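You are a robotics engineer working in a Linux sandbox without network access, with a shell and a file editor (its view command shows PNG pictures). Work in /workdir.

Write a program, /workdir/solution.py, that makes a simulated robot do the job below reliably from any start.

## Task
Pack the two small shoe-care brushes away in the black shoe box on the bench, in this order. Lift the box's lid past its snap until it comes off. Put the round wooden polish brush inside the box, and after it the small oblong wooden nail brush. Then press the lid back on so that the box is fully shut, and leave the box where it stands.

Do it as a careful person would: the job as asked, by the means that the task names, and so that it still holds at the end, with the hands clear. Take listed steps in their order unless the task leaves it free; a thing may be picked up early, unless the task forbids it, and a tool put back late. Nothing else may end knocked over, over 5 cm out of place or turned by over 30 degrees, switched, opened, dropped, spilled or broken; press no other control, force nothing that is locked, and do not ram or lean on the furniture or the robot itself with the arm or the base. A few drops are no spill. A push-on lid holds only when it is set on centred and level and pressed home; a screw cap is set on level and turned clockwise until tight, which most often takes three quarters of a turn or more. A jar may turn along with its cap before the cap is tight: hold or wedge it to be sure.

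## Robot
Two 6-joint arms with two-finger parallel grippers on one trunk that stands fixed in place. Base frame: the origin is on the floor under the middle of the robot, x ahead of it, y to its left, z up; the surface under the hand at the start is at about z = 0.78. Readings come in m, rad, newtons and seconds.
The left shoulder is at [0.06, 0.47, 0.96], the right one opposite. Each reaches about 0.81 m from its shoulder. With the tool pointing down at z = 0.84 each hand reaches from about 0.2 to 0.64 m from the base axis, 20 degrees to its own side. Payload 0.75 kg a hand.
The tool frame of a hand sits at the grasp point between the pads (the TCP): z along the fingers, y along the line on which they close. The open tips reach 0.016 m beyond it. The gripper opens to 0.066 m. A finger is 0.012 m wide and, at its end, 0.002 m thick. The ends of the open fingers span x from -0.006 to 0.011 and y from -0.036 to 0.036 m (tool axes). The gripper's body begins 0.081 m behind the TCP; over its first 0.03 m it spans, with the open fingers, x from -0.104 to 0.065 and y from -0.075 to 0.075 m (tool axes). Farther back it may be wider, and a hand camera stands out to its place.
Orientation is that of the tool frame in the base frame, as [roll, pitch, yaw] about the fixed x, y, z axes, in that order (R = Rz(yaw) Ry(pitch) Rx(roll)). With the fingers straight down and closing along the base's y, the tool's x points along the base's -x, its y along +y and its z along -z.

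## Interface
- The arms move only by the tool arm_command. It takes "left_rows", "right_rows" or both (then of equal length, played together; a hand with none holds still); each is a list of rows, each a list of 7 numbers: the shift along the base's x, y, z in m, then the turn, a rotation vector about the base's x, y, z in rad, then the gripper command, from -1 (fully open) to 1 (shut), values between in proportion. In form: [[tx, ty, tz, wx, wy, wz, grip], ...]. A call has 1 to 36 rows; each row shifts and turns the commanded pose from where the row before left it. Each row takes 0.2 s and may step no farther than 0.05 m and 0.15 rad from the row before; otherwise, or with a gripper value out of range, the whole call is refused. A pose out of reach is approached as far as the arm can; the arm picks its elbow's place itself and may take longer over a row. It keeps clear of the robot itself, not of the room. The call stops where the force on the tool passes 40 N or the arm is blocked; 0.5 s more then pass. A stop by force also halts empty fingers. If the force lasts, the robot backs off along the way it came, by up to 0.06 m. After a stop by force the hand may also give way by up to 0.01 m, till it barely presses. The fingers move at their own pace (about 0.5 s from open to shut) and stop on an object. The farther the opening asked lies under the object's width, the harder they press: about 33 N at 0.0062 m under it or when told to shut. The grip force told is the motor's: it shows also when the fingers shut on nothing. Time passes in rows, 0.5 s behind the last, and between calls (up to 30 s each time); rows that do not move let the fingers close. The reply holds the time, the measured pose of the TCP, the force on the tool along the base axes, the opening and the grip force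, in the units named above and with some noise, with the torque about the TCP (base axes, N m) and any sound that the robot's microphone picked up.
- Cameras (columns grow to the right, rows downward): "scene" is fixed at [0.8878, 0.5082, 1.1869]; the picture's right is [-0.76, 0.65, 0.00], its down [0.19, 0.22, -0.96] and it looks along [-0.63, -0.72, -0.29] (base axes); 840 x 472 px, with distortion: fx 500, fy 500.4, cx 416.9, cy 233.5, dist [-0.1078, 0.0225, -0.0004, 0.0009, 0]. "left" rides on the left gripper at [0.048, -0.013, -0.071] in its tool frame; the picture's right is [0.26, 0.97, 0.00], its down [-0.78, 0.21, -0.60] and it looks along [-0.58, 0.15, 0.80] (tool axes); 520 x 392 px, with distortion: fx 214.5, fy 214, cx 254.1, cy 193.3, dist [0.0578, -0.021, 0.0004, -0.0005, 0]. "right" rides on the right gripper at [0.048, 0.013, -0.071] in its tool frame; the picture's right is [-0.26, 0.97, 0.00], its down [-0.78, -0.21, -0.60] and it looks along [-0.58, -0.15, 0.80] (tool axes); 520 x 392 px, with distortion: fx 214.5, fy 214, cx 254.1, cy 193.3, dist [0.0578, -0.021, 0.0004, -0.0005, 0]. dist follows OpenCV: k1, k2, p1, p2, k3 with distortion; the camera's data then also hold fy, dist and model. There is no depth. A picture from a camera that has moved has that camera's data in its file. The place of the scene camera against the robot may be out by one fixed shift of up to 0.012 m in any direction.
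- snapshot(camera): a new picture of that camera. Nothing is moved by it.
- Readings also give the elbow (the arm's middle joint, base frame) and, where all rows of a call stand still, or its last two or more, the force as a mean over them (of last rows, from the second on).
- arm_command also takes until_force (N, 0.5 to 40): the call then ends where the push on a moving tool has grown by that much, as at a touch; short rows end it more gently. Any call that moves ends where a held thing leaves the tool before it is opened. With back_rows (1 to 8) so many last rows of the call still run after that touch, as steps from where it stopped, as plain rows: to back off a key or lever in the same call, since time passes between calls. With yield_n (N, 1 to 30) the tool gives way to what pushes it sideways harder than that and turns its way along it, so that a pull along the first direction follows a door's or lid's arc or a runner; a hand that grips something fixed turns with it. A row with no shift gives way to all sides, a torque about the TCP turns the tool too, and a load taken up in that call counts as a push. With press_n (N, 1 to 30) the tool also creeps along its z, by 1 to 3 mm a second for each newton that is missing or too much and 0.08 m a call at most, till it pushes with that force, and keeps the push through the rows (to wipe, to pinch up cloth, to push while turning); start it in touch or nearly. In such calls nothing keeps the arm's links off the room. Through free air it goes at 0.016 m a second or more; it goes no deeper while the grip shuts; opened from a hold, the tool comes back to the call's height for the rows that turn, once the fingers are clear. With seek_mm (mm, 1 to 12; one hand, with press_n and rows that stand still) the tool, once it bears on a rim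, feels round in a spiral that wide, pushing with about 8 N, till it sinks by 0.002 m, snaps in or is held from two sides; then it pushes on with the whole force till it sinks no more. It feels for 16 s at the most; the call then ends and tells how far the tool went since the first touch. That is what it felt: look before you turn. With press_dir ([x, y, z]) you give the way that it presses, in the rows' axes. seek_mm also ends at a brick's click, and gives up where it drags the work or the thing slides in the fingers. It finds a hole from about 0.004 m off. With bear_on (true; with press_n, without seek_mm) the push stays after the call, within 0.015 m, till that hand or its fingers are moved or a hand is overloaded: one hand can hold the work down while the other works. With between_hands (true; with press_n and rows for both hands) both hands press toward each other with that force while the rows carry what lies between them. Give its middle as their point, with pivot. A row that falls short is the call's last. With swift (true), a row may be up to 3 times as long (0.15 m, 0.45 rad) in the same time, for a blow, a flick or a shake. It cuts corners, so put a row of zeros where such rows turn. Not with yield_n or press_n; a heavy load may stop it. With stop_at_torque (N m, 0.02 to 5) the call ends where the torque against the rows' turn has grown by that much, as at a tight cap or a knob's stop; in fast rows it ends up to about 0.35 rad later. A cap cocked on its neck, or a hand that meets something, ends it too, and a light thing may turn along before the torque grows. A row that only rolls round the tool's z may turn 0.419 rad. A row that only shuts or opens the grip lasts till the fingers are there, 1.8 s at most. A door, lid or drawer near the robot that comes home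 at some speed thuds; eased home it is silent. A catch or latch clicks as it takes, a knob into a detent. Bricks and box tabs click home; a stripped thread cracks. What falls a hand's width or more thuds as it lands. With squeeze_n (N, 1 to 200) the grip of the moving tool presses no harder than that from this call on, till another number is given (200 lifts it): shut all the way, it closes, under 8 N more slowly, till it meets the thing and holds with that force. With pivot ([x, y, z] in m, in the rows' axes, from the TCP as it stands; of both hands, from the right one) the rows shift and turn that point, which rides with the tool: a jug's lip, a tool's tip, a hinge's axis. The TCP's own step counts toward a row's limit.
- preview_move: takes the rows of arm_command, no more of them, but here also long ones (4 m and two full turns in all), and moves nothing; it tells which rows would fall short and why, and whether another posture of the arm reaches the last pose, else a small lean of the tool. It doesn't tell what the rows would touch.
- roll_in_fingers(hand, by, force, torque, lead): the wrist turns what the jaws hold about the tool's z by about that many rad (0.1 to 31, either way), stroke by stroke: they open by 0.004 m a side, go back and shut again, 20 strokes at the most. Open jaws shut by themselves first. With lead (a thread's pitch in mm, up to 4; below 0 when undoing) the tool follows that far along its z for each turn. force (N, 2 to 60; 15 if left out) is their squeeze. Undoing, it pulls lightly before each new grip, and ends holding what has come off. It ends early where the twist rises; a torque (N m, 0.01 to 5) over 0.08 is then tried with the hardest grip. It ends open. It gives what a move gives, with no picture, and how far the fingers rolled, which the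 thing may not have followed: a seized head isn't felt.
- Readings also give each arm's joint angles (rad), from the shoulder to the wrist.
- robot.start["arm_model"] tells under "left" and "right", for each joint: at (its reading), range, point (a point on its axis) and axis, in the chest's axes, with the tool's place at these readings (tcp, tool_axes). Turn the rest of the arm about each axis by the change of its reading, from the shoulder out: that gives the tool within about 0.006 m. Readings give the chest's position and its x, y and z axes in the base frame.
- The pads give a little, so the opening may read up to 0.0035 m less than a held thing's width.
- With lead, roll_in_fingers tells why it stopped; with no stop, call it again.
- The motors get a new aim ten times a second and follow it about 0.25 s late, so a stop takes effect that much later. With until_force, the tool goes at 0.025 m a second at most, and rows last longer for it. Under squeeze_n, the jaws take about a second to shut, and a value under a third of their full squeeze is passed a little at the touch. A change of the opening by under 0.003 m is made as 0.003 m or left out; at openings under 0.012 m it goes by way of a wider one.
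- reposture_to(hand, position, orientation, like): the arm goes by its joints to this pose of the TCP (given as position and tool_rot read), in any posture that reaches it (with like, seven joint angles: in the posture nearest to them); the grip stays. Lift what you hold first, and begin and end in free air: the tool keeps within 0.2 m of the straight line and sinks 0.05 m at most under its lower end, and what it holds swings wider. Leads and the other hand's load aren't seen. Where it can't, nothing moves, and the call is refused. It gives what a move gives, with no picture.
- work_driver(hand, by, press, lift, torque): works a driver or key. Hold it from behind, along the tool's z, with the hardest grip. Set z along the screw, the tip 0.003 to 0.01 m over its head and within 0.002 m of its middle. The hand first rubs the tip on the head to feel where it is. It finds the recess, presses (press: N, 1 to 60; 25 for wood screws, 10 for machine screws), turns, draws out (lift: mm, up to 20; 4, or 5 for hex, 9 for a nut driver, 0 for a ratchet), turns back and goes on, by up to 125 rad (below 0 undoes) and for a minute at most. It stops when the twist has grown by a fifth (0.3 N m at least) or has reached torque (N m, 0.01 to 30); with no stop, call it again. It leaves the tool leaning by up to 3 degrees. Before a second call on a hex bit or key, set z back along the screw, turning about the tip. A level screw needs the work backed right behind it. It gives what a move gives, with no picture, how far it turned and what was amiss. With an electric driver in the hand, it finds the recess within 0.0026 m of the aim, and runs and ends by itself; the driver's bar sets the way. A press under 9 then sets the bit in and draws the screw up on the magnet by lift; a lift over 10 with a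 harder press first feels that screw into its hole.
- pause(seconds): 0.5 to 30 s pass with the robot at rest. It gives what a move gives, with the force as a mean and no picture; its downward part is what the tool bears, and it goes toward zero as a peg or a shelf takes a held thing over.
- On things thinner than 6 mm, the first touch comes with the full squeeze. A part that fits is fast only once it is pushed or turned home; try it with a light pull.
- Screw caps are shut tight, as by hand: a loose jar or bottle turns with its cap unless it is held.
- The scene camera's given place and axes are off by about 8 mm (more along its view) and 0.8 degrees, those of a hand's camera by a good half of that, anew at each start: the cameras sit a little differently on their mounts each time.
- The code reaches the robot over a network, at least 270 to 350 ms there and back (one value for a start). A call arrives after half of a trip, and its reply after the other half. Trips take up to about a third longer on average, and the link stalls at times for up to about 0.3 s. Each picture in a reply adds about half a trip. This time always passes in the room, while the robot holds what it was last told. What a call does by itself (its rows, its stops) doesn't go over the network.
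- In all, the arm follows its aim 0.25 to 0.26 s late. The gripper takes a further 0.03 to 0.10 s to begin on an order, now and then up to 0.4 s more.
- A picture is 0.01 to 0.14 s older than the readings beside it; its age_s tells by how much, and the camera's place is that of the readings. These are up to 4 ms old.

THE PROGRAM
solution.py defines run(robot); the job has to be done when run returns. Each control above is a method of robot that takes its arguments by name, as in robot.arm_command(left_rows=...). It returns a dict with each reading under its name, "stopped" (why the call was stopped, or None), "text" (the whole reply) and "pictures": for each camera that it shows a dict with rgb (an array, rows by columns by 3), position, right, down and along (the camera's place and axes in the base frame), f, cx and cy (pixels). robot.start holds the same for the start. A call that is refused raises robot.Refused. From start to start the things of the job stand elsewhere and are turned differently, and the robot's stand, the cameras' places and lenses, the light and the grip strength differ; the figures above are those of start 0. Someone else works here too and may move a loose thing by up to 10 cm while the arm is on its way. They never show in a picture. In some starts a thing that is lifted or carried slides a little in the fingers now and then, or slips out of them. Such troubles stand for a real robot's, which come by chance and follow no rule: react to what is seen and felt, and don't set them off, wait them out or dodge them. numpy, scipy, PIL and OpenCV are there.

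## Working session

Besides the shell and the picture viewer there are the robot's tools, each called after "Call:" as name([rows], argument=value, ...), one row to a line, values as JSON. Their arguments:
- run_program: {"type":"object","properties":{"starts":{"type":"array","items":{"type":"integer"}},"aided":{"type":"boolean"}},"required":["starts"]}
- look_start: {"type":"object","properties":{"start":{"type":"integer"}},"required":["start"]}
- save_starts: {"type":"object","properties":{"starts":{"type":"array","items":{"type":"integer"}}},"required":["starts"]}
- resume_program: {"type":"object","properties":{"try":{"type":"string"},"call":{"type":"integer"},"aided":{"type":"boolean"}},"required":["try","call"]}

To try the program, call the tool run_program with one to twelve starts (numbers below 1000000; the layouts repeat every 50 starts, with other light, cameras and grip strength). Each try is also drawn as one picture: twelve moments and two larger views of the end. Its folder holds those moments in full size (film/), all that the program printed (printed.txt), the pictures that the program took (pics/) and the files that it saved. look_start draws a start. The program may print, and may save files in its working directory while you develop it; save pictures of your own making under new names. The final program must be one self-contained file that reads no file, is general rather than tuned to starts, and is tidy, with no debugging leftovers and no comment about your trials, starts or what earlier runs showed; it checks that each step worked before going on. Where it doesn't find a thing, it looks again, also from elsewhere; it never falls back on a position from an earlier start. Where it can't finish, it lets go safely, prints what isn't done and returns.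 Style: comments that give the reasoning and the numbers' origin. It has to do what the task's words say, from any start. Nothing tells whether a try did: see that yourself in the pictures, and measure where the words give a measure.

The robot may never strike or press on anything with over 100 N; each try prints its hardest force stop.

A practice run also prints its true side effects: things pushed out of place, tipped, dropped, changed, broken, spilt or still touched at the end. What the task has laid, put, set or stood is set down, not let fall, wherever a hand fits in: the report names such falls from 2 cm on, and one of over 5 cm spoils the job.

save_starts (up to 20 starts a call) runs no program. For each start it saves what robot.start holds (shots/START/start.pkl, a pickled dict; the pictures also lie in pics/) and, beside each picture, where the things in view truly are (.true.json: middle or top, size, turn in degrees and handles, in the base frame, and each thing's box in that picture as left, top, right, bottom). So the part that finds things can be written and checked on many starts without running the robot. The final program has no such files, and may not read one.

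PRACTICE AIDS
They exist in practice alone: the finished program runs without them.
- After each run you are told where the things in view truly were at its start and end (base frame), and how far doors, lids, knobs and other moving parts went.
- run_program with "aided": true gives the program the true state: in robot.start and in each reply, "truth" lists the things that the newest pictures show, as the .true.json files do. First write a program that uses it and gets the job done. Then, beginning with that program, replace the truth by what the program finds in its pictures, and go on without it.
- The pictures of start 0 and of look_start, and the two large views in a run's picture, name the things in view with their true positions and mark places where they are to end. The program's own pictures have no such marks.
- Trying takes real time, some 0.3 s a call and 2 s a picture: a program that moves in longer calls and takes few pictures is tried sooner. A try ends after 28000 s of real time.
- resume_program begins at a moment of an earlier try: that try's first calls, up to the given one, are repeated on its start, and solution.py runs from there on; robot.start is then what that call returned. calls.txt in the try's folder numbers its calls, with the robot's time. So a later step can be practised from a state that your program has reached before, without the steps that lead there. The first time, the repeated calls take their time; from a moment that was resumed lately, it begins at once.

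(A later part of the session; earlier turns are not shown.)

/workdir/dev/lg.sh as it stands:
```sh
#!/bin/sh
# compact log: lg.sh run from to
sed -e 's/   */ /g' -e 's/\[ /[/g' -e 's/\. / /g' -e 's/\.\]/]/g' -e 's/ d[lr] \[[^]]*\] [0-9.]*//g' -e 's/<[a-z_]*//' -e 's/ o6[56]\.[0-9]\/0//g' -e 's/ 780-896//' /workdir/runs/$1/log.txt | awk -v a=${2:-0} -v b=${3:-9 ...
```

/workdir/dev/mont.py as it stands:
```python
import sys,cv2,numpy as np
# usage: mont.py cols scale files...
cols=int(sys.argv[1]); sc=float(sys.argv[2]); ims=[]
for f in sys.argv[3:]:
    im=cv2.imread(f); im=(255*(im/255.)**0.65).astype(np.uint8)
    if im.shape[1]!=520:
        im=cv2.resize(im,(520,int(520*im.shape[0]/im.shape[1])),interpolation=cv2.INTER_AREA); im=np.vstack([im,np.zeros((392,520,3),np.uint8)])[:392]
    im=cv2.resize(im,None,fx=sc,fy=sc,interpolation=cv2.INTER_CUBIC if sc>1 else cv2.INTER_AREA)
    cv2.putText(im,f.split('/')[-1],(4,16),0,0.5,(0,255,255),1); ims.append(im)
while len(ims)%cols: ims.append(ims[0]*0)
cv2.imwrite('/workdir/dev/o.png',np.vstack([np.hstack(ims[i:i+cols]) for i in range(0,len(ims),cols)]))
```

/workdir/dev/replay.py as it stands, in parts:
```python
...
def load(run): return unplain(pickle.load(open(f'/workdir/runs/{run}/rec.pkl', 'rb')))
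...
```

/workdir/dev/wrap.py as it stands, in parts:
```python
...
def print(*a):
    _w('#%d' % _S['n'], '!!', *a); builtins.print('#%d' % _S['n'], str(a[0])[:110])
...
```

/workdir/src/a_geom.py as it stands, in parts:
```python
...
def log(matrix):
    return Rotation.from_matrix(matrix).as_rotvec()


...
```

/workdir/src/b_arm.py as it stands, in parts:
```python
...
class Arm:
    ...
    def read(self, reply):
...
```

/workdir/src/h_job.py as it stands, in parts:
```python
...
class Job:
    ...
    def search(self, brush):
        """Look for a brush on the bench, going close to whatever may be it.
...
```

```bash
cd /workdir; for d in runs/03[0167]_*; do echo "$(basename $d) $(grep -A2 'heard: snap' $d/log.txt | tail -2 | head -1 | sed -e 's/   */ /g' -e 's/<close_box//' | cut -c1-110) n=$(grep -c ' press_lid<' $d/log.txt) $(tail -1 $d/log.txt | cut -c1-42)"; done | awk '{print}' | cut -c1-190; python3 - <<'EOF'
import pickle
r=pickle.load(open('/workdir/runs/037_start200/rec.pkl','rb'))
print(r[-1]['truth']['box lid'])
EOF
```

```text
030_start103 #139 298s press_lid R[ 455 -100 918] F[-2 -3 13] o0.0/19 | lid[464 -93 882 y-90 t0 864-900] n=4 end  lid[463 -95 882 y-90 t0 864-900] box[
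030_start108 #133 268s press_lid R[459 -94 919] F[-1 -4 16] o0.0/24 | lid[465 -87 882 y-91 t0 864-900] box[465 -87 838 y-91 n=5 end  lid[462 -89 882 y-91 t0 864-900] box[
030_start114 #130 249s press_lid R[ 494 -148 919] F[-10 -5 10] o0.0/25 | lid[513 -138 882 y-90 t0 864-900] box[513 -138 838 n=4 end  lid[511 -139 882 y-90 t0 864-900] box
030_start119 #133 257s press_lid R[ 462 -153 923] F[-9 -4 13] o0.0/26 | lid[467 -149 882 y-90 t0 864-900] n=4 end  lid[465 -151 882 y-91 t0 864-900] box
030_start15 #138 296s press_lid R[ 457 -100 919] F[ 0 -2 15] o0.0/26 | lid[467 -92 882 y-91 t0 864-900] n=4 end  lid[466 -93 882 y-91 t0 864-900] box[
030_start50 #131 260s press_lid R[ 504 -106 923] F[11 8 15] o0.0/23 | lid[516 -99 882 y-90 t0 864-900] n=3 end  lid[515 -99 882 y-90 t0 864-900] box[
030_start55 #134 262s press_lid R[512 -94 922] F[ 1 1 10] o0.0/22 | lid[520 -91 882 y-90 t0 864-900] n=3 end  lid[519 -91 882 y-90 t0 864-900] box[
030_start56 #130 269s press_lid R[ 509 -106 920] F[ 4 3 18] o0.0/26 | lid[514 -95 882 y-90 t0 864-900] round[460 -32 815 y n=4 end  lid[514 -95 882 y-90 t0 864-900] box[
030_start62 #132 280s press_lid R[454 -47 922] F[-6 -6 13] o0.0/16 | lid[467 -43 882 y-90 t0 864-900] n=4 end  lid[465 -44 882 y-90 t0 864-900] box[
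030_start63 #131 276s press_lid R[ 460 -144 919] F[-6 -4 12] o0.0/18 | lid[467 -144 882 y-90 t0 864-900] n=4 end  lid[466 -145 882 y-90 t0 864-900] box
030_start67 #130 260s press_lid R[511 -97 921] F[-8 -6 11] o0.0/22 | lid[515 -88 882 y-89 t0 864-900] n=4 end  lid[514 -88 882 y-89 t0 864-900] box[
030_start68 #134 270s press_lid R[469 -48 920] F[-2 -3 13] o0.0/19 | lid[467 -42 882 y-89 t0 864-900] nail[431 59 801 y-92 n=4 end  lid[466 -42 882 y-89 t0 864-900] box[
031_start105 #134 280s press_lid R[506 -97 921] F[-4 -5 12] o0.0/21 | lid[512 -94 882 y-89 t0 864-900] box[512 -94 838 y-88 n=4 end  lid[511 -95 882 y-89 t0 864-900] box[
031_start106 #131 272s press_lid R[ 509 -103 924] F[ 2 4 11] o0.0/22 | lid[513 -97 882 y-88 t0 864-900] n=2 end  lid[513 -97 882 y-88 t0 864-900] box[
031_start113 #128 271s press_lid R[ 463 -156 921] F[-9 -8 10] o0.0/20 | lid[466 -149 882 y-90 t0 864-900] box[466 -149 838  n=4 end  lid[465 -150 882 y-90 t0 864-900] box
031_start117 #130 275s press_lid R[ 508 -106 920] F[-4 -3 11] o0.0/24 | lid[516 -93 882 y-89 t0 864-900] n=4 end  lid[513 -95 882 y-90 t0 864-900] box[
031_start119 #137 285s press_lid R[ 459 -157 922] F[ 4 2 14] o0.0/26 | lid[465 -151 882 y-90 t0 864-900] n=3 end  lid[464 -152 882 y-90 t0 864-900] box
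031_start14 #127 266s press_lid R[ 497 -151 918] F[10 7 14] o0.0/23 | lid[512 -143 882 y-90 t0 864-900] n=4 end  lid[511 -144 882 y-90 t0 864-900] box
031_start151 #125 252s press_lid R[456 -48 922] F[-10 -10 11] o0.0/16 | lid[464 -44 882 y-90 t0 864-900] n=4 end  lid[462 -46 882 y-90 t0 864-900] box[
031_start152 #129 263s press_lid R[ 452 -103 919] F[-2 -1 12] o0.0/24 | lid[464 -94 882 y-90 t0 864-900] n=4 end  lid[462 -96 882 y-90 t0 864-900] box[
031_start154 #141 294s press_lid R[458 -53 919] F[-10 -7 11] o0.0/14 | lid[469 -46 882 y-90 t0 864-900] n=4 end  lid[468 -48 882 y-90 t0 864-900] box[
031_start164 #128 264s press_lid R[ 495 -147 921] F[-4 -3 14] o0.0/25 | lid[511 -141 882 y-89 t0 864-900] n=4 end  lid[509 -143 882 y-89 t0 864-900] box
031_start169  n=0 end  lid[460 -150 882 y-90 t0 864-900] box
031_start50 #131 270s press_lid R[ 506 -107 924] F[ 6 4 11] o0.0/23 | lid[516 -101 882 y-89 t0 864-900] box[516 -101 838 y n=2 end  lid[516 -100 882 y-89 t0 864-900] box
036_start10 #130 273s press_lid R[ 459 -103 920] F[-4 -3 14] o0.0/22 | lid[467 -94 882 y-90 t0 864-900] n=4 end  lid[466 -95 882 y-90 t0 864-900] box[
036_start169 #129 258s press_lid R[ 462 -144 923] F[-6 -2 15] o0.0/21 | lid[469 -141 882 y-91 t0 864-900] n=4 end  lid[468 -142 882 y-91 t0 864-900] box
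036_start203 #143 306s press_lid R[ 460 -100 918] F[14 11 12] o0.0/19 | lid[467 -95 882 y-90 t0 864-900] n=5 end  lid[466 -96 882 y-90 t0 864-900] box[
036_start214 #131 261s press_lid R[ 497 -157 919] F[-6 -5 13] o0.0/26 | lid[511 -148 882 y-89 t0 864-900] n=5 end  lid[507 -150 882 y-90 t0 864-900] box
036_start251 #140 282s press_lid R[458 -46 919] F[-1 -4 15] o0.0/24 | lid[463 -44 882 y-89 t0 864-900] box[463 -44 838 y-89 n=7 end  lid[460 -46 882 y-89 t0 864-900] box[
036_start253 #146 294s press_lid R[462 -95 921] F[ 5 5 15] o0.0/26 | lid[468 -92 882 y-91 t0 864-900] n=3 end  lid[468 -92 882 y-91 t0 864-900] box[
036_start258 #137 287s press_lid R[ 462 -100 922] F[-5 -7 13] o0.0/23 | lid[468 -87 882 y-90 t0 864-900] n=4 end  lid[467 -88 882 y-90 t0 864-900] box[
036_start262 #148 296s press_lid R[457 -47 926] F[-4 -2 17] o0.0/26 | lid[464 -48 882 y-90 t0 864-900] box[464 -48 838 y-90 n=4 end  lid[462 -50 882 y-90 t0 864-900] box[
036_start304 #133 263s press_lid R[459 -46 924] F[ 9 10 19] o0.0/26 | lid[468 -41 882 y-91 t0 864-900] n=4 end  lid[466 -43 882 y-91 t0 864-900] box[
036_start355 #133 254s press_lid R[507 -98 920] F[ 8 5 10] o0.0/25 | lid[515 -96 882 y-90 t0 864-900] box[515 -96 838 y-90  n=4 end  lid[512 -98 882 y-90 t0 864-900] box[
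036_start366 #133 256s press_lid R[ 458 -105 916] F[-1 -2 14] o0.0/26 | lid[467 -99 882 y-89 t0 864-900] box[467 -99 838 y- n=7 end  lid[467 -100 882 y-89 t0 864-900] box
036_start368 #129 269s press_lid R[461 -60 918] F[-3 -2 9] o0.0/21 | lid[462 -51 882 y-90 t0 864-900] n=5 end  lid[461 -52 882 y-90 t0 864-900] box[
037_start200 #163 328s press_lid R[ 500 -107 924] F[2 2 9] o0.0/20 | lid[512 -98 883 y-90 t0 865-901] n=2 end  lid[512 -98 883 y-90 t0 865-901] box[
037_start201 #220 444s press_lid R[465 -13 923] F[-6 -5 15] o0.0/23 | lid[466 -16 882 y-89 t0 864-900] box[466 -16 838 y-89 n=4 end  lid[465 -17 882 y-89 t0 864-900] box[
037_start202 #247 550s press_lid R[ 452 -104 920] F[ 1 0 11] o0.0/25 | lid[463 -98 882 y-88 t0 864-900] box[463 -98 838 y-8 n=4 end  lid[460 -101 882 y-88 t0 864-900] box
037_start205 #167 327s press_lid R[ 512 -101 920] F[-1 -3 18] o0.0/25 | lid[518 -97 882 y-90 t0 864-900] n=5 end  lid[514 -100 882 y-90 t0 864-900] box
037_start206  n=0 end  lid[517 -254 886 y-88 t10 840-932] bo
037_start207 #232 478s press_lid R[445 -49 917] F[-8 -7 10] o0.0/26 | lid[468 -41 882 y-90 t0 864-900] n=5 end  lid[466 -44 882 y-90 t0 864-900] box[
037_start208 #215 456s press_lid R[ 461 -105 917] F[13 10 12] o0.0/24 | lid[471 -97 882 y-90 t0 864-900] box[471 -97 838 y- n=6 end  lid[469 -99 882 y-90 t0 864-900] box[
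037_start209 #181 373s press_lid R[459 -48 928] F[-1 2 14] o0.0/24 | lid[467 -41 882 y-91 t0 864-900] box[467 -41 838 y-91  n=3 end  lid[466 -43 882 y-91 t0 864-900] box[
037_start211 #178 383s press_lid R[ 461 -102 917] F[ 6 5 18] o0.0/25 | lid[461 -96 882 y-90 t0 864-900] box[461 -96 838 y-9 n=7 end  lid[456 -99 882 y-90 t0 864-900] box[
037_start212  n=0 end  lid[320 -105 860 y-65 t36 770-951] bo
{'name': 'box lid', 'centre': [0.512, -0.098, 0.883], 'size': [0.319, 0.199, 0.036], 'yaw': -90.0, 'tilt': 0, 'foot_top_z': [0.865, 0.901]}
```

```bash
cd /workdir; cat > /tmp/last.awk <<'EOF'
{ if ($2=="sight") { if (p!="" && pn!=$1) print p; p=$0; pn=$1 } else { if (p!="") print p; p=""; if ($2!="miss") print } }
EOF
cp /tmp/last.awk dev/last.awk; sh dev/lg.sh 037_start201 33 100 190 | awk -f dev/last.awk | grep -v draw_back
```

```text
#33 56s lift_lid R[460 -215 930] F[10 2 -10] o34.8/33 | lid[468 -47 938 y-90 t3 912-964] box[468 -47 838 y-89 t0]
#33 !! SLIP lid
#35 after lid[468 -41 897 y-90 t6 863-932]
#36 61s lift_lid R[460 -216 933] F[7 2 -8] | 
#38 !! Setback: the held thing left the tool
#39 67s travel L[343 50 1080] F[-3 4 -8] R[459 -296 908] F[-9 1 5] | 
#41 sight [62 74] [0.93 0.74] s3.5 box [465 -42] y0.1 lid/seat [-12 -2 26] [-2.1 0.2 5.4] | 
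#42 73s pinch_lid R[470 -232 915] F[-16 -2 4] | 
#43 sight [44] [0.61] s1.1 box [466 -41] y0.3 | 
#44 75s pinch_lid R[472 -216 917] F[-17 -4 5] | 
#45 77s pinch_lid R[470 -205 916] F[-7 -3 4] | lid[468 -38 897 y-89 t6 863-932] box[468 -44 838 y-89 t0]
#47 sight [85] [0.53] s0.9 box [466 -39] y0.1 | 
#48 80s pinch_lid R[472 -204 918] F[-1 -1 4] o0.0/25 | lid[468 -31 897 y-89 t6 862-932] box[468 -40 838 y-89 t0]
#49 82s lift_lid R[472 -203 919] F[-3 -1 5] | box[468 -39 838 y-89 t0]
#51 !! Setback: the lid is not loose between the fingers
#52 88s travel L[350 59 1077] F[-7 9 -5] R[467 -286 907] F[-15 1 5] | 
#54 sight [59 75] [0.94 0.8 ] s1.3 box [467 -32] y0.7 lid/seat [-10 0 23] [-3.1 -0.4 4.2] | 
#55 94s pinch_lid R[472 -218 915] F[-16 -2 5] | 
#56 sight [50] [0.7] s2.1 box [469 -30] y0.6 | 
#57 96s pinch_lid R[474 -202 918] F[-2 -2 -4] | 
#58 98s pinch_lid R[473 -193 918] F[-4 -3 -3] | lid[468 -25 897 y-89 t6 862-932] box[468 -34 838 y-89 t0]
#60 sight [114] [0.71] s1.6 box [469 -26] y0.8 | box[469 -33 838 y-89 t0]
#61 101s pinch_lid R[475 -193 921] F[-2 -1 -2] o0.0/25 | lid[468 -18 897 y-89 t6 862-932] box[468 -28 838 y-89 t0]
#62 103s lift_lid R[475 -192 921] F[-2 -1 -2] | 
#64 !! Setback: the lid is not loose between the fingers
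#65 108s travel L[357 70 1078] F[16 -22 10] R[472 -270 907] F[-14 0 5] | 
#67 sight [62 78] [0.86 0.92] s2.0 box [470 -20] y1.2 lid/seat [-2 4 17] [-5.7 -0.2 1 ] | 
#68 114s pinch_lid R[475 -202 919] F[-3 -2 -9] | 
#69 sight [47] [0.66] s1.6 box [470 -21] y1.4 | 
#70 116s pinch_lid R[475 -191 919] F[-14 -4 4] | 
#71 118s pinch_lid R[476 -184 919] F[-16 -4 5] | lid[468 -15 897 y-89 t6 862-932] box[469 -25 838 y-89 t0]
#73 sight [114] [0.73] s1.1 box [470 -19] y1.4 | 
#74 121s pinch_lid R[476 -182 918] F[-9 -3 3] o0.0/26 | lid[468 -9 897 y-89 t6 862-932] box[468 -21 838 y-89 t0]
#75 123s lift_lid R[478 -182 921] F[-4 -2 5] | lid[468 -8 897 y-89 t6 862-932] box[468 -20 838 y-89 t0]
#77 !! Setback: the lid is not loose between the fingers
#78 128s travel L[355 73 1079] F[11 -15 6] R[478 -260 908] F[-7 -1 5] | 
#80 sight [64 75] [0.9 0.89] s1.0 box [470 -14] y1.5 lid/seat [-4 6 18] [-4.8 -0.6 1.8] | 
#81 136s travel L[455 201 924] F[4 -2 6] | 
#83 sight [74] [0.55] s1.7 box [471 -15] y1.2 | 
#84 139s push_lid L[457 173 901] F[-15 8 2] o0.0/26 | 
#85 140s push_lid L[459 171 900] F[18 -6 -5] o0.0/26 | 
#86 142s push_lid L[459 172 901] F[18 -8 -6] o0.0/26 | 
#87 143s push_lid L[466 156 898] F[-17 9 1] o0.0/26 | lid[468 -21 883 y-89 t0 865-901]
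#88 148s push_lid L[463 151 890] F[-1 1 -10] o0.0/25 | lid[468 -23 888 y-89 t2 863-913] box[468 -22 838 y-89 t0]
#91 155s travel L[357 71 1081] F[-16 22 -13] R[476 -255 904] F[-9 -1 5] | 
#93 sight [51 69] [0.77 0.81] s1.7 box [468 -21] y1.5 lid/seat [0 0 1] [0 -0 0] | 
#94 158s pinch_lid R[472 -209 884] F[-15 -3 7] | 
#95 sight [64] [0.83] s1.2 box [466 -22] y1.4 | 
#96 160s pinch_lid R[471 -197 883] F[16 2 -11] | 
#97 161s pinch_lid R[470 -197 884] F[10 0 -10] | 
#98 163s pinch_lid R[471 -186 886] F[-5 -2 -4] | 
#100 sight [120] [0.78] s0.5 box [466 -23] y1.4 | 
end lid[465 -17 882 y-89 t0 864-900] box[465 -17 838 y-89 t0] round[534 59 815 y155 t0 784-846] nail[458 77 801 y83 t0 784-818]
```

```bash
cd /workdir; sh dev/lg.sh 037_start207 33 100 170 | awk -f dev/last.awk | grep -E "sight.*lid/seat|!!|after|lift_lid|push_lid" | head -40; echo; sh dev/lg.sh 037_start212 37 170 190 | awk -f dev/last.awk | grep -E "sight.*lid/seat|!!|after|lid\[" | head -50
```

```text
#34 after lid[479 -42 912 y-89 t12 861-964] box[469 -49 838 y-90 t0]
#35 58s lift_lid R[448 -223 927] F[5 1 -6] | 
#37 !! Setback: the held thing left the tool
#40 sight [57 55] [0.45 0.7 ] s1.5 box [451 -58] y-0.9 lid/seat [14 9 22] [-6.2 8.3 0.2] | 
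#44 74s push_lid L[463 132 902] F[-13 6 3] o0.0/23 | 
#45 76s push_lid L[465 131 901] F[9 -2 1] o0.0/23 | 
#46 77s push_lid L[451 114 894] F[18 -7 -6] o0.0/24 | lid[479 -49 912 y-89 t12 861-964] box[469 -52 838 y-90 t0]
#47 82s push_lid L[449 109 885] F[0 0 -9] o0.0/23 | lid[479 -49 912 y-89 t12 862-963]
#52 sight [61 62] [0.51 0.64] s1.2 box [451 -62] y-1.2 lid/seat [10 4 26] [-5.5 8.4 0.6] | 
#60 103s lift_lid R[462 -225 926] F[-9 -1 4] | 
#62 !! Setback: the lid is not loose between the fingers
#65 sight [82 64] [0.64 0.64] s1.7 box [448 -59] y-0.7 lid/seat [13 9 28] [-4.5 9.3 0.8] | 
#69 120s push_lid L[459 130 911] F[-13 6 3] o0.0/24 | 
#70 121s push_lid L[461 129 911] F[3 -2 -6] o0.0/23 | 
#71 123s push_lid L[451 111 905] F[15 -8 -4] o0.0/24 | lid[485 -54 896 y-89 t10 860-932] box[469 -54 838 y-90 t0]
#72 128s push_lid L[450 106 898] F[8 -4 -6] o0.0/24 | lid[485 -57 900 y-89 t11 860-940] box[469 -56 838 y-90 t0]
#77 sight [86 66] [0.8 0.87] s2.9 box [445 -67] y-0.6 lid/seat [18 2 6] [-0.7 7.7 -0.7] | 
#85 149s lift_lid R[465 -231 896] F[2 -1 5] | 
#87 !! Setback: the lid is not loose between the fingers
#90 sight [84 68] [0.76 0.93] s1.5 box [447 -61] y-0.4 lid/seat [22 2 7] [-0.8 8.6 -0.8] | 
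#98 169s lift_lid R[468 -224 943] F[12 2 -9] o34.8/33 | lid[490 -50 952 y-90 t12 904-1001] box[471 -48 838 y-90 t0]

#37 60s guide_lid_down R[433 -258 912] F[-12 -1 6] o34.9/33 | lid[443 -80 928 y-89 t10 882-974]
#37 !! SLIP lid
#39 after lid[445 -78 919 y-88 t7 884-953]
#40 65s lift_lid R[434 -258 912] F[-8 0 5] | lid[445 -78 911 y-88 t8 869-952]
#41 67s draw_back R[432 -273 912] F[7 1 -4] | lid[444 -79 909 y-87 t12 856-963]
#42 !! Setback: the held thing left the tool
#45 sight [48 82] [0.55 0.86] s2.3 box [448 -59] y-0.8 lid/seat [-16 -30 26] [5.9 -8.5 1 ] | 
#50 !! Setback: the box is not where it was
#58 sight [64 50] [0.65 0.57] s3.3 box [442 -49] y-0.9 lid/seat [-0 -28 14] [6.4 -0 0.1] | 
#63 !! Setback: the box is not where it was
#74 sight [47 55] [0.49 0.6 ] s2.3 box [442 -45] y-1.2 lid/seat [-0 -28 14] [6.5 -0 0.1] | 
#83 134s pinch_lid R[442 -227 885] F[5 1 0] o33.6/34 | lid[446 -78 912 y-88 t6 876-948] box[466 -46 838 y-90 t0]
#84 138s slide_lid_aside R[441 -328 890] F[-12 5 9] o33.4/31 | lid[446 -181 914 y-89 t7 878-949]
#85 140s let_lid_go R[441 -330 889] F[-11 3 7] | lid[446 -183 905 y-88 t9 860-950]
#86 143s let_lid_go R[440 -355 856] F[-11 4 6] | lid[444 -186 898 y-88 t15 832-964]
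#92 sight [60 78] [0.78 0.67] s1.7 box [447 -47] y-3.1 lid/seat [-17 -136 9] [10 -5.6 1.8] | 
#104 !! SLIP round
#106 after lid[444 -186 898 y-89 t15 832-964] box[468 -46 838 y-91 t0] round[530 27 821 y-124 t39 778-864]
#107 !! Setback: the held thing left the tool
#132 !! Setback: a pose was out of reach
#141 !! SLIP nail
#143 after nail[311 209 797 y-172 t0 780-814]
#143 !! Setback: the held thing left the tool
#159 !! Setback: the box is not where it was
#170 !! Setback: the shoe box was not found
end lid[320 -105 860 y-65 t36 770-951] box[469 -45 838 y-90 t0] round[509 32 815 y-130 t0 784-846] nail[457 60 801 y-80 t0 784-818]
```

```bash
cd /workdir; sh dev/lg.sh 037_start212 126 162 190 | awk -f dev/last.awk | grep -v -E "brushes" | head -60
```

```text
#126 242s travel L[282 139 989] F[1 -1 6] | 
#127 sight [62] [0.78] s0.4 box [452 -57] y-2.6 | 
#128 256s travel L[236 186 872] F[-1 -4 6] | 
#129 sight [14] [1] s0.6 box [452 -57] y-2.5 | 
#130 262s pick L[254 194 848] F[-1 -4 5] | 
#131 sight [9] [1] s0.2 box [452 -57] y-2.5 | 
#132 >> ["left hand out of reach, approached as far as the arm can: row 6 (row 6: the arm would meet the robot's body; short by 0.004 m and 0.0 rad)"]
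#132 264s pick L[271 200 820] F[-1 -2 6] o59.8/0 | 
#132 !! Setback: a pose was out of reach
#133 268s travel L[250 197 1038] F[0 -2 -8] | 
#134 sight [29] [0.94] s0.4 box [452 -57] y-2.5 | 
#135 281s travel L[354 195 866] F[3 -2 4] | 
#136 sight [0] [0] s0.0 box [452 -57] y-2.5 | 
#137 286s pick L[336 197 845] F[15 -8 -5] | 
#138 sight [0] [0] s0.0 box [452 -57] y-2.5 | 
#139 289s pick L[321 200 805] F[1 0 4] o59.8/0 | 
#140 291s pick L[321 200 805] F[-6 5 4] o34.9/34 | nail[304 204 797 y-178 t0 780-814]
#141 292s pick L[322 200 835] F[0 2 -9] o34.9/33 | nail[306 204 827 y-178 t0 810-845]
#141 !! SLIP nail
#143 after nail[311 209 797 y-172 t0 780-814]
#143 !! Setback: the held thing left the tool
#144 299s travel L[249 203 1043] F[8 -11 5] | 
#145 sight [29] [0.97] s0.1 box [452 -57] y-2.5 | 
#146 305s travel L[287 149 990] F[2 0 5] | 
#147 sight [63] [0.78] s0.3 box [452 -57] y-2.5 | 
#148 317s travel L[234 195 871] F[0 -2 5] | 
#149 sight [16] [1] s0.5 box [452 -57] y-2.5 | 
#151 332s pick L[343 210 844] F[-14 7 2] | 
#152 sight [11] [1] s0.4 box [452 -57] y-2.4 | 
#153 334s pick L[325 210 808] F[4 0 4] o60.1/0 | 
#154 336s pick L[324 210 808] F[6 -2 7] o34.9/33 | nail[310 210 797 y-171 t0 780-814]
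#155 338s pick L[324 210 848] F[-1 1 -8] o34.9/34 | nail[310 210 838 y-171 t1 820-855]
#155 place hand [433 58 844] brush [435 44 822] tilt 34 stretch 0.537
#156 345s travel L[432 58 998] F[-16 20 -8] o34.9/32 | nail[449 50 974 y-82 t34 932-1016]
#158 sight [10] [0.08] s3.1 box [456 -52] y-1.8 | nail[449 49 973 y-82 t34 931-1015]
#159 348s put L[433 57 996] F[19 -19 5] o34.9/33 | nail[449 48 972 y-82 t34 930-1014]
#159 !! Setback: the box is not where it was
#161 sight [0] [0] s2.1 box [578 -128] y-49.1 | 
#162 354s travel L[380 349 1013] F[14 -4 0] o34.9/33 R[386 -350 1015] F[17 4 4] | nail[396 354 987 y3 t51 940-1035]
end lid[320 -105 860 y-65 t36 770-951] box[469 -45 838 y-90 t0] round[509 32 815 y-130 t0 784-846] nail[457 60 801 y-80 t0 784-818]
```

View /workdir/runs/037_start212/film.png

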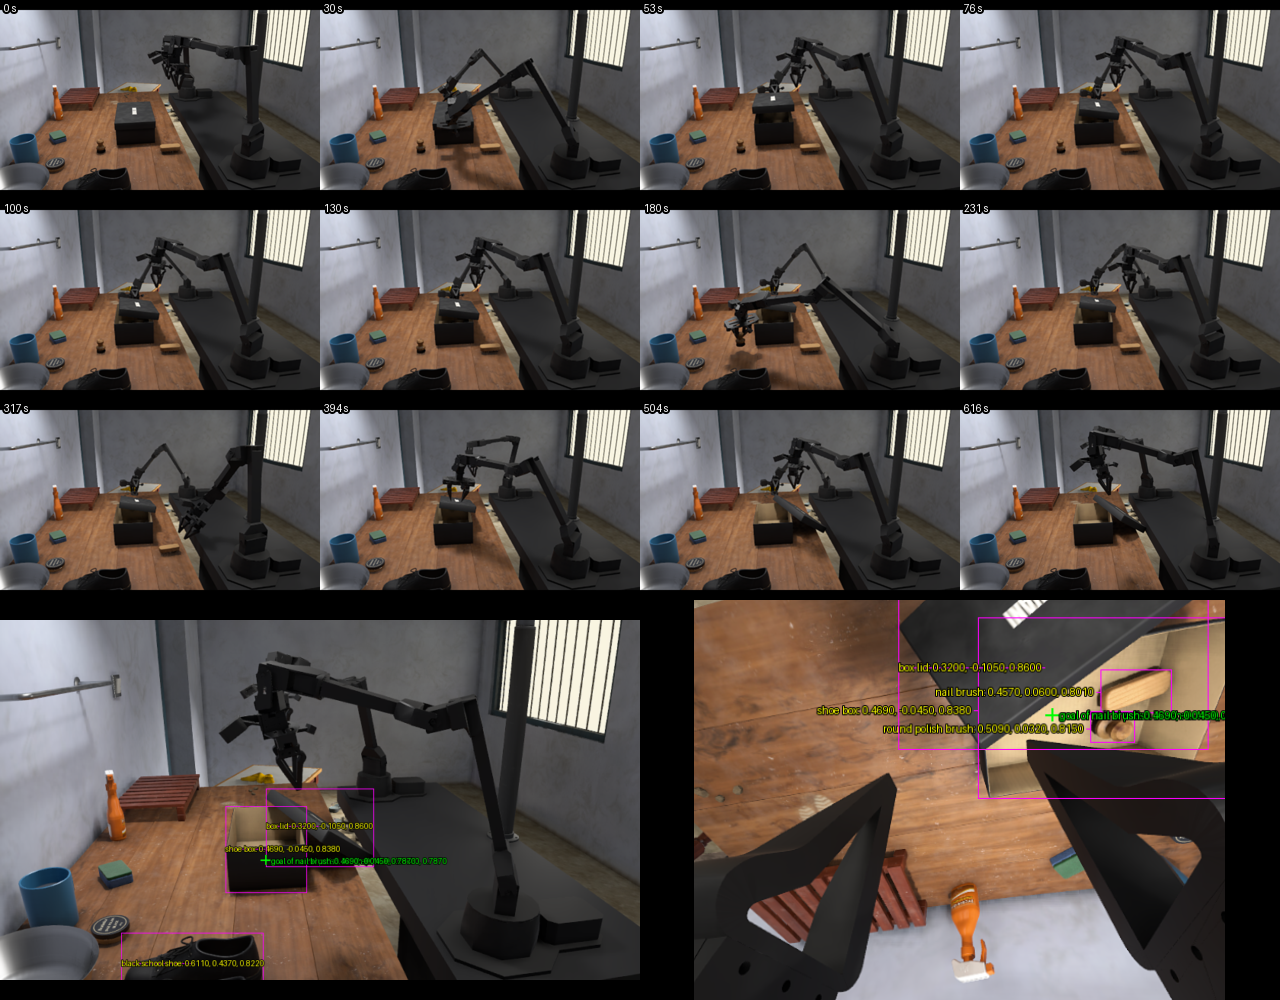

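```bash
cd /workdir; sh dev/lg.sh 037_start202 113 185 150 | grep -E "brushes|!!|after|round\[" | head -50; echo; sh dev/lg.sh 037_start208 110 150 150 | grep -E "brushes|!!|after|round\[|pick" | head -30; cat dev/x_push.py | head -30
```

```text
#113 198s pick L[577 169 870] F[-3 2 -8] o29.0/33 | round[579 184 844 y-54 t1 813-876]
#114 202s travel L[558 144 997] F[26 -16 5] o29.0/33 | round[564 156 970 y-61 t10 934-1005]
#114 !! SLIP round
#116 after round[659 90 801 y-143 t100 767-835]
#117 !! Setback: the held thing left the tool
#119 brushes nail0 [293 193 780] y-10 s1.19 v1.00
#121 brushes nail0 [292 193 780] y-8 s1.18 v1.00
#123 brushes nail0 [293 198 780] y163 s0.75 v0.51
#125 brushes nail0 [292 191 780] y-10 s1.16 v1.00
#127 brushes 
#129 brushes nail0 [296 190 780] y-6 s1.13 v1.00
#131 brushes 
#133 brushes nail0 [293 191 780] y-6 s1.16 v1.00
#135 brushes 
#137 brushes 
#139 brushes 
#139 !! Setback: the round polish brush was not found
#141 brushes nail0 [294 194 780] y-10 s1.20 v1.00
#143 brushes nail0 [292 195 780] y-10 s1.17 v1.00
#145 brushes nail0 [293 193 780] y172 s0.77 v0.50
#147 brushes nail0 [292 194 780] y-8 s1.15 v1.00
#149 brushes 
#151 brushes nail0 [294 193 780] y-6 s1.12 v1.00
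#153 brushes 
#155 brushes nail0 [291 194 780] y-10 s1.18 v1.00
#157 brushes 
#159 brushes 
#161 brushes nail0 [462 -88 780] y-4 s0.57 v0.56
#161 !! Setback: the round polish brush was not found
#163 brushes nail0 [295 195 780] y-8 s1.19 v1.00
#165 brushes nail0 [292 195 780] y-10 s1.17 v1.00
#167 brushes nail0 [291 194 780] y172 s0.78 v0.50
#169 brushes nail0 [291 194 780] y-10 s1.15 v1.00 roun1 [654 76 780] y322 s1.03 v1.00
#171 brushes roun1 [654 76 780] y322 s1.12 v1.00
#173 brushes~ roun1 [654 76 780] y324 s1.09 v1.00
#175 brushes~ roun1 [657 72 780] y323 s1.03 v1.00
#179 370s pick L[648 79 838] F[0 0 -9] o40.6/33 | round[660 89 831 y-144 t100 796-865]
#180 378s travel L[432 4 994] F[-8 11 -2] o40.6/33 | round[443 10 987 y-54 t152 945-1029]
#183 381s put L[429 4 978] F[15 -20 5] o40.6/33 | round[440 7 971 y-56 t153 929-1013]
#184 382s put L[428 3 990] F[0 0 -9] o40.6/33 | round[438 7 982 y-57 t154 941-1024]
#185 383s put L[429 2 988] F[5 -7 6] o40.6/32 | round[439 5 980 y-58 t155 939-1022]
end lid[460 -101 882 y-88 t0 864-900] box[460 -101 838 y-88 t0] round[428 -30 805 y-17 t100 770-840] nail[501 -6 801 y-83 t0 784-818]

#110 196s pick L[644 73 862] F[7 -3 -9] o27.7/33 | round[645 86 838 y135 t2 807-870]
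#111 199s travel L[643 73 964] F[30 -16 0] o27.7/33 | round[648 84 939 y139 t10 904-974]
#111 !! SLIP round
#113 after round[671 73 811 y139 t0 780-842]
#114 !! Setback: the held thing left the tool
#116 brushes nail0 [344 156 780] y18 s1.15 v1.00
#118 brushes nail0 [341 150 780] y18 s1.13 v1.00 roun0 [672 59 780] y-8 s0.74 v0.83
#120 brushes roun0 [668 62 780] y-12 s0.97 v1.00
#122 brushes~ roun0 [665 62 780] y-2 s0.79 v1.00
#123 228s pick L[650 79 871] F[-25 12 4] | 
#124 brushes~ roun0 [666 61 780] y0 s0.55 v0.98
#124 !! Setback: the round polish brush is not where it was
#126 brushes nail0 [341 151 780] y20 s1.15 v1.00 roun0 [671 61 780] y0 s0.71 v0.86
#128 brushes roun0 [667 62 780] y-5 s0.98 v1.00
#130 brushes~ roun0 [666 60 780] y-13 s0.59 v0.97
#131 248s pick L[648 75 871] F[-23 13 4] | 
#132 brushes~ roun0 [666 60 780] y-5 s0.50 v0.96
#132 !! Setback: the round polish brush is not where it was
#134 brushes nail0 [340 152 780] y18 s1.13 v1.00
#136 brushes nail0 [339 151 780] y17 s1.11 v1.00 roun0 [662 61 780] y-10 s0.56 v0.68
#138 brushes roun0 [666 61 780] y-4 s0.96 v1.00
#140 brushes~ roun0 [663 62 780] y-12 s0.75 v1.00
#141 275s pick L[649 72 876] F[-24 17 3] | 
#142 brushes~ roun0 [662 59 779] y-6 s0.80 v0.99
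#143 278s pick L[659 63 828] F[-18 13 4] o57.0/0 | 
#144 279s pick L[662 62 836] F[-26 18 2] o57.0/0 | 
#145 281s pick L[662 61 837] F[1 0 2] o30.6/33 | 
#146 283s pick L[661 60 865] F[1 -1 -8] o30.6/33 | round[669 73 840 y139 t1 808-871]
#147 289s travel L[434 -60 1012] F[-20 23 -9] o30.2/32 | round[451 -49 988 y67 t20 949-1027]
#149 sight [84] [0.75] s0.8 box [465 -106] y-1.0 | round[451 -49 988 y67 t20 949-1028]
KEEP=False
class Job(Job):
    def push2(self, var):
        arm, side = self.right, -1
        end = self.lid.at([0, side * LID[1] / 2, 0])
        home = np.array([0, side * LID[1] / 2, SHUT.p[2] - (0.010 if var=='L' else 0.004)])
        pose = lambda point: self.box * at_tip(point, inward(side))
        self.travel({arm: pose(end + [0, side * 0.04, 0.02])})
        self.check_box(); arm.gap = 0.0
        self.body.settle({arm: pose(end + side * 0.014 * Y)}, step=0.01)
        _w('#%d'%_S['n'], 'VARIANT', var)
        if var=='L':
            self.body.move({arm: [pose(home + side * 0.005 * Y)]}, step=0.006, touching=True)
            for k in (1,2,3,4):
                self.body.move({arm: pose(home + [0, side*(0.005-0.002*k), 0.004*k])}, step=0.003, touching=True)
        else:
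            self.body.move({arm: [pose(home + side * 0.002 * Y)]}, step=0.006, touching=True)
            here, out = arm.pose, side*self.box.R[:,1]
            self.body.move({arm: [here.shifted(out*0.005), here.shifted(out*0.005 - 0.03*Z), here.shifted(-out*0.005 - 0.03*Z)]}, step=0.005, touching=True)
            for k in (1,2,3):
                self.body.move({arm: here.shifted(-out*0.005 - (0.03-0.007*k)*Z)}, step=0.004, touching=True)
        self.draw_back(arm)
    def work(self):
        self.find_box()
        while self.snapped: self.pry(18)
        self.find_lid()
        for var in 'LULU':
            if self.lid is SHUT: self.lift_lid(); self.find_lid()
            self.push2(var); self.find_lid(); print(var, 'shut' if self.lid is SHUT else 'NOT')
```

```bash
cd /workdir; ls runs/037_start202/v1[1-3]*brush.jpg runs/037_start202/v169*brush.jpg | tr '\n' ' '; python3 dev/mont.py 4 0.7 $(ls runs/037_start202/v119*brush.jpg runs/037_start202/v12[13579]*brush.jpg runs/037_start202/v131*brush.jpg runs/037_start202/v169*brush.jpg runs/037_start208/v12[24]*brush.jpg runs/037_start208/v13[02]*brush.jpg)
```

```text
runs/037_start202/v119_71_brush.jpg runs/037_start202/v121_73_brush.jpg runs/037_start202/v123_75_brush.jpg runs/037_start202/v125_77_brush.jpg runs/037_start202/v127_79_brush.jpg runs/037_start202/v129_81_brush.jpg runs/037_start202/v131_83_brush.jpg runs/037_start202/v133_85_brush.jpg runs/037_start202/v135_87_brush.jpg runs/037_start202/v137_89_brush.jpg runs/037_start202/v139_91_brush.jpg runs/037_start202/v169_121_brush.jpg 
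```

View /workdir/dev/o.png

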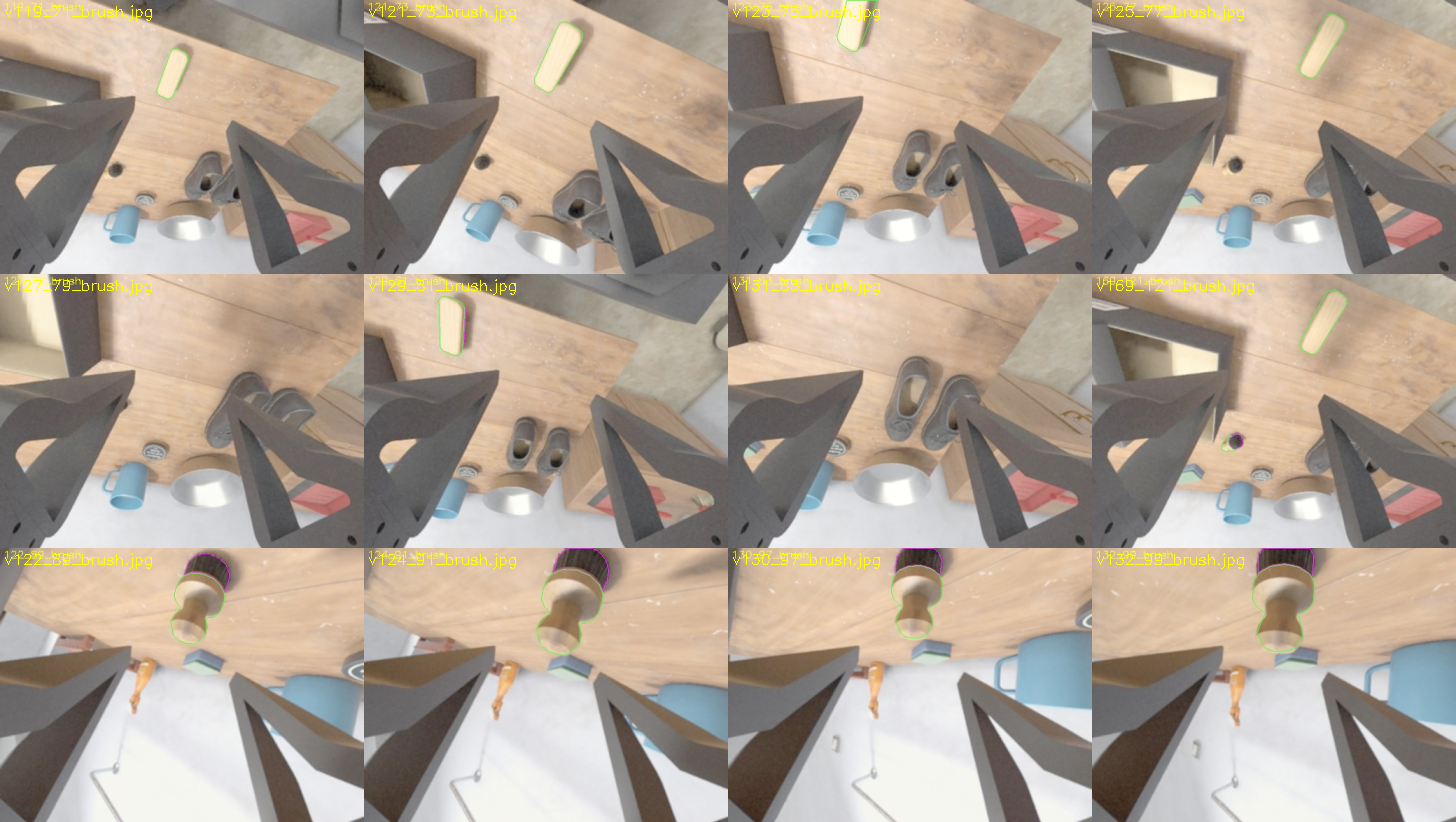

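```bash
cd /workdir; python3 - <<'EOF'
import glob,re,numpy as np
ok=[];bad=[]
for f in sorted(glob.glob('runs/02[4-8]_*/log.txt')+glob.glob('runs/03*/log.txt')):
    L=open(f).read().split('\n')
    for i,l in enumerate(L):
        if 'brushes~' in l:
            m=re.search(r'(\w+) \[(.*?)\] y(\S+) s(\S+) v(\S+)',l)
            if not m: continue
            s,v=float(m[4]),float(m[5])
            if 'not where it was' in L[i+1]: bad.append((s,v,m[1],f[5:-8]))
            else: ok.append((s/max(v,.5),s,v,m[1],f[5:-8]))
print(len(ok)); [print('ok',x) for x in sorted(ok)[:8]]
[print(x) for x in sorted(bad)]
EOF
```

```text
324
ok (0.58, 0.29, 0.43, 'nail0', '025_start6')
ok (0.59, 0.59, 1.0, 'nail1', '025_start6')
ok (0.59, 0.59, 1.0, 'roun0', '025_start3')
ok (0.6082474226804123, 0.59, 0.97, 'roun0', '037_start208')
ok (0.71, 0.71, 1.0, 'roun0', '025_start8')
ok (0.72, 0.72, 1.0, 'roun0', '037_start207')
ok (0.74, 0.74, 1.0, 'nail0', '025_start6')
ok (0.74, 0.74, 1.0, 'nail1', '025_start6')
(0.08, 1.0, 'nail1', '025_start6')
(0.13, 1.0, 'roun0', '031_start105')
(0.14, 1.0, 'roun0', '025_start6')
(0.15, 0.8, 'roun0', '031_start154')
(0.17, 0.97, 'roun0', '030_start15')
(0.19, 0.85, 'roun0', '030_start103')
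(0.19, 1.0, 'roun0', '025_start8')
(0.19, 1.0, 'roun0', '037_start200')
(0.2, 0.98, 'roun0', '031_start119')
(0.23, 1.0, 'roun0', '037_start208')
(0.27, 1.0, 'roun0', '025_start10')
(0.29, 1.0, 'nail1', '025_start6')
(0.4, 1.0, 'roun0', '028_start7')
(0.41, 1.0, 'roun0', '026_start6')
(0.42, 0.95, 'nail0', '025_start6')
(0.45, 1.0, 'nail1', '025_start6')
(0.5, 0.96, 'roun0', '037_start208')
(0.55, 0.98, 'roun0', '037_start208')
(0.75, 0.56, 'nail0', '036_start203')
(0.84, 1.0, 'roun0', '028_start15')
(0.85, 1.0, 'roun0', '026_start17')
(0.89, 1.0, 'roun0', '036_start258')
(0.91, 1.0, 'nail0', '036_start251')
(0.93, 1.0, 'roun0', '037_start207')
```

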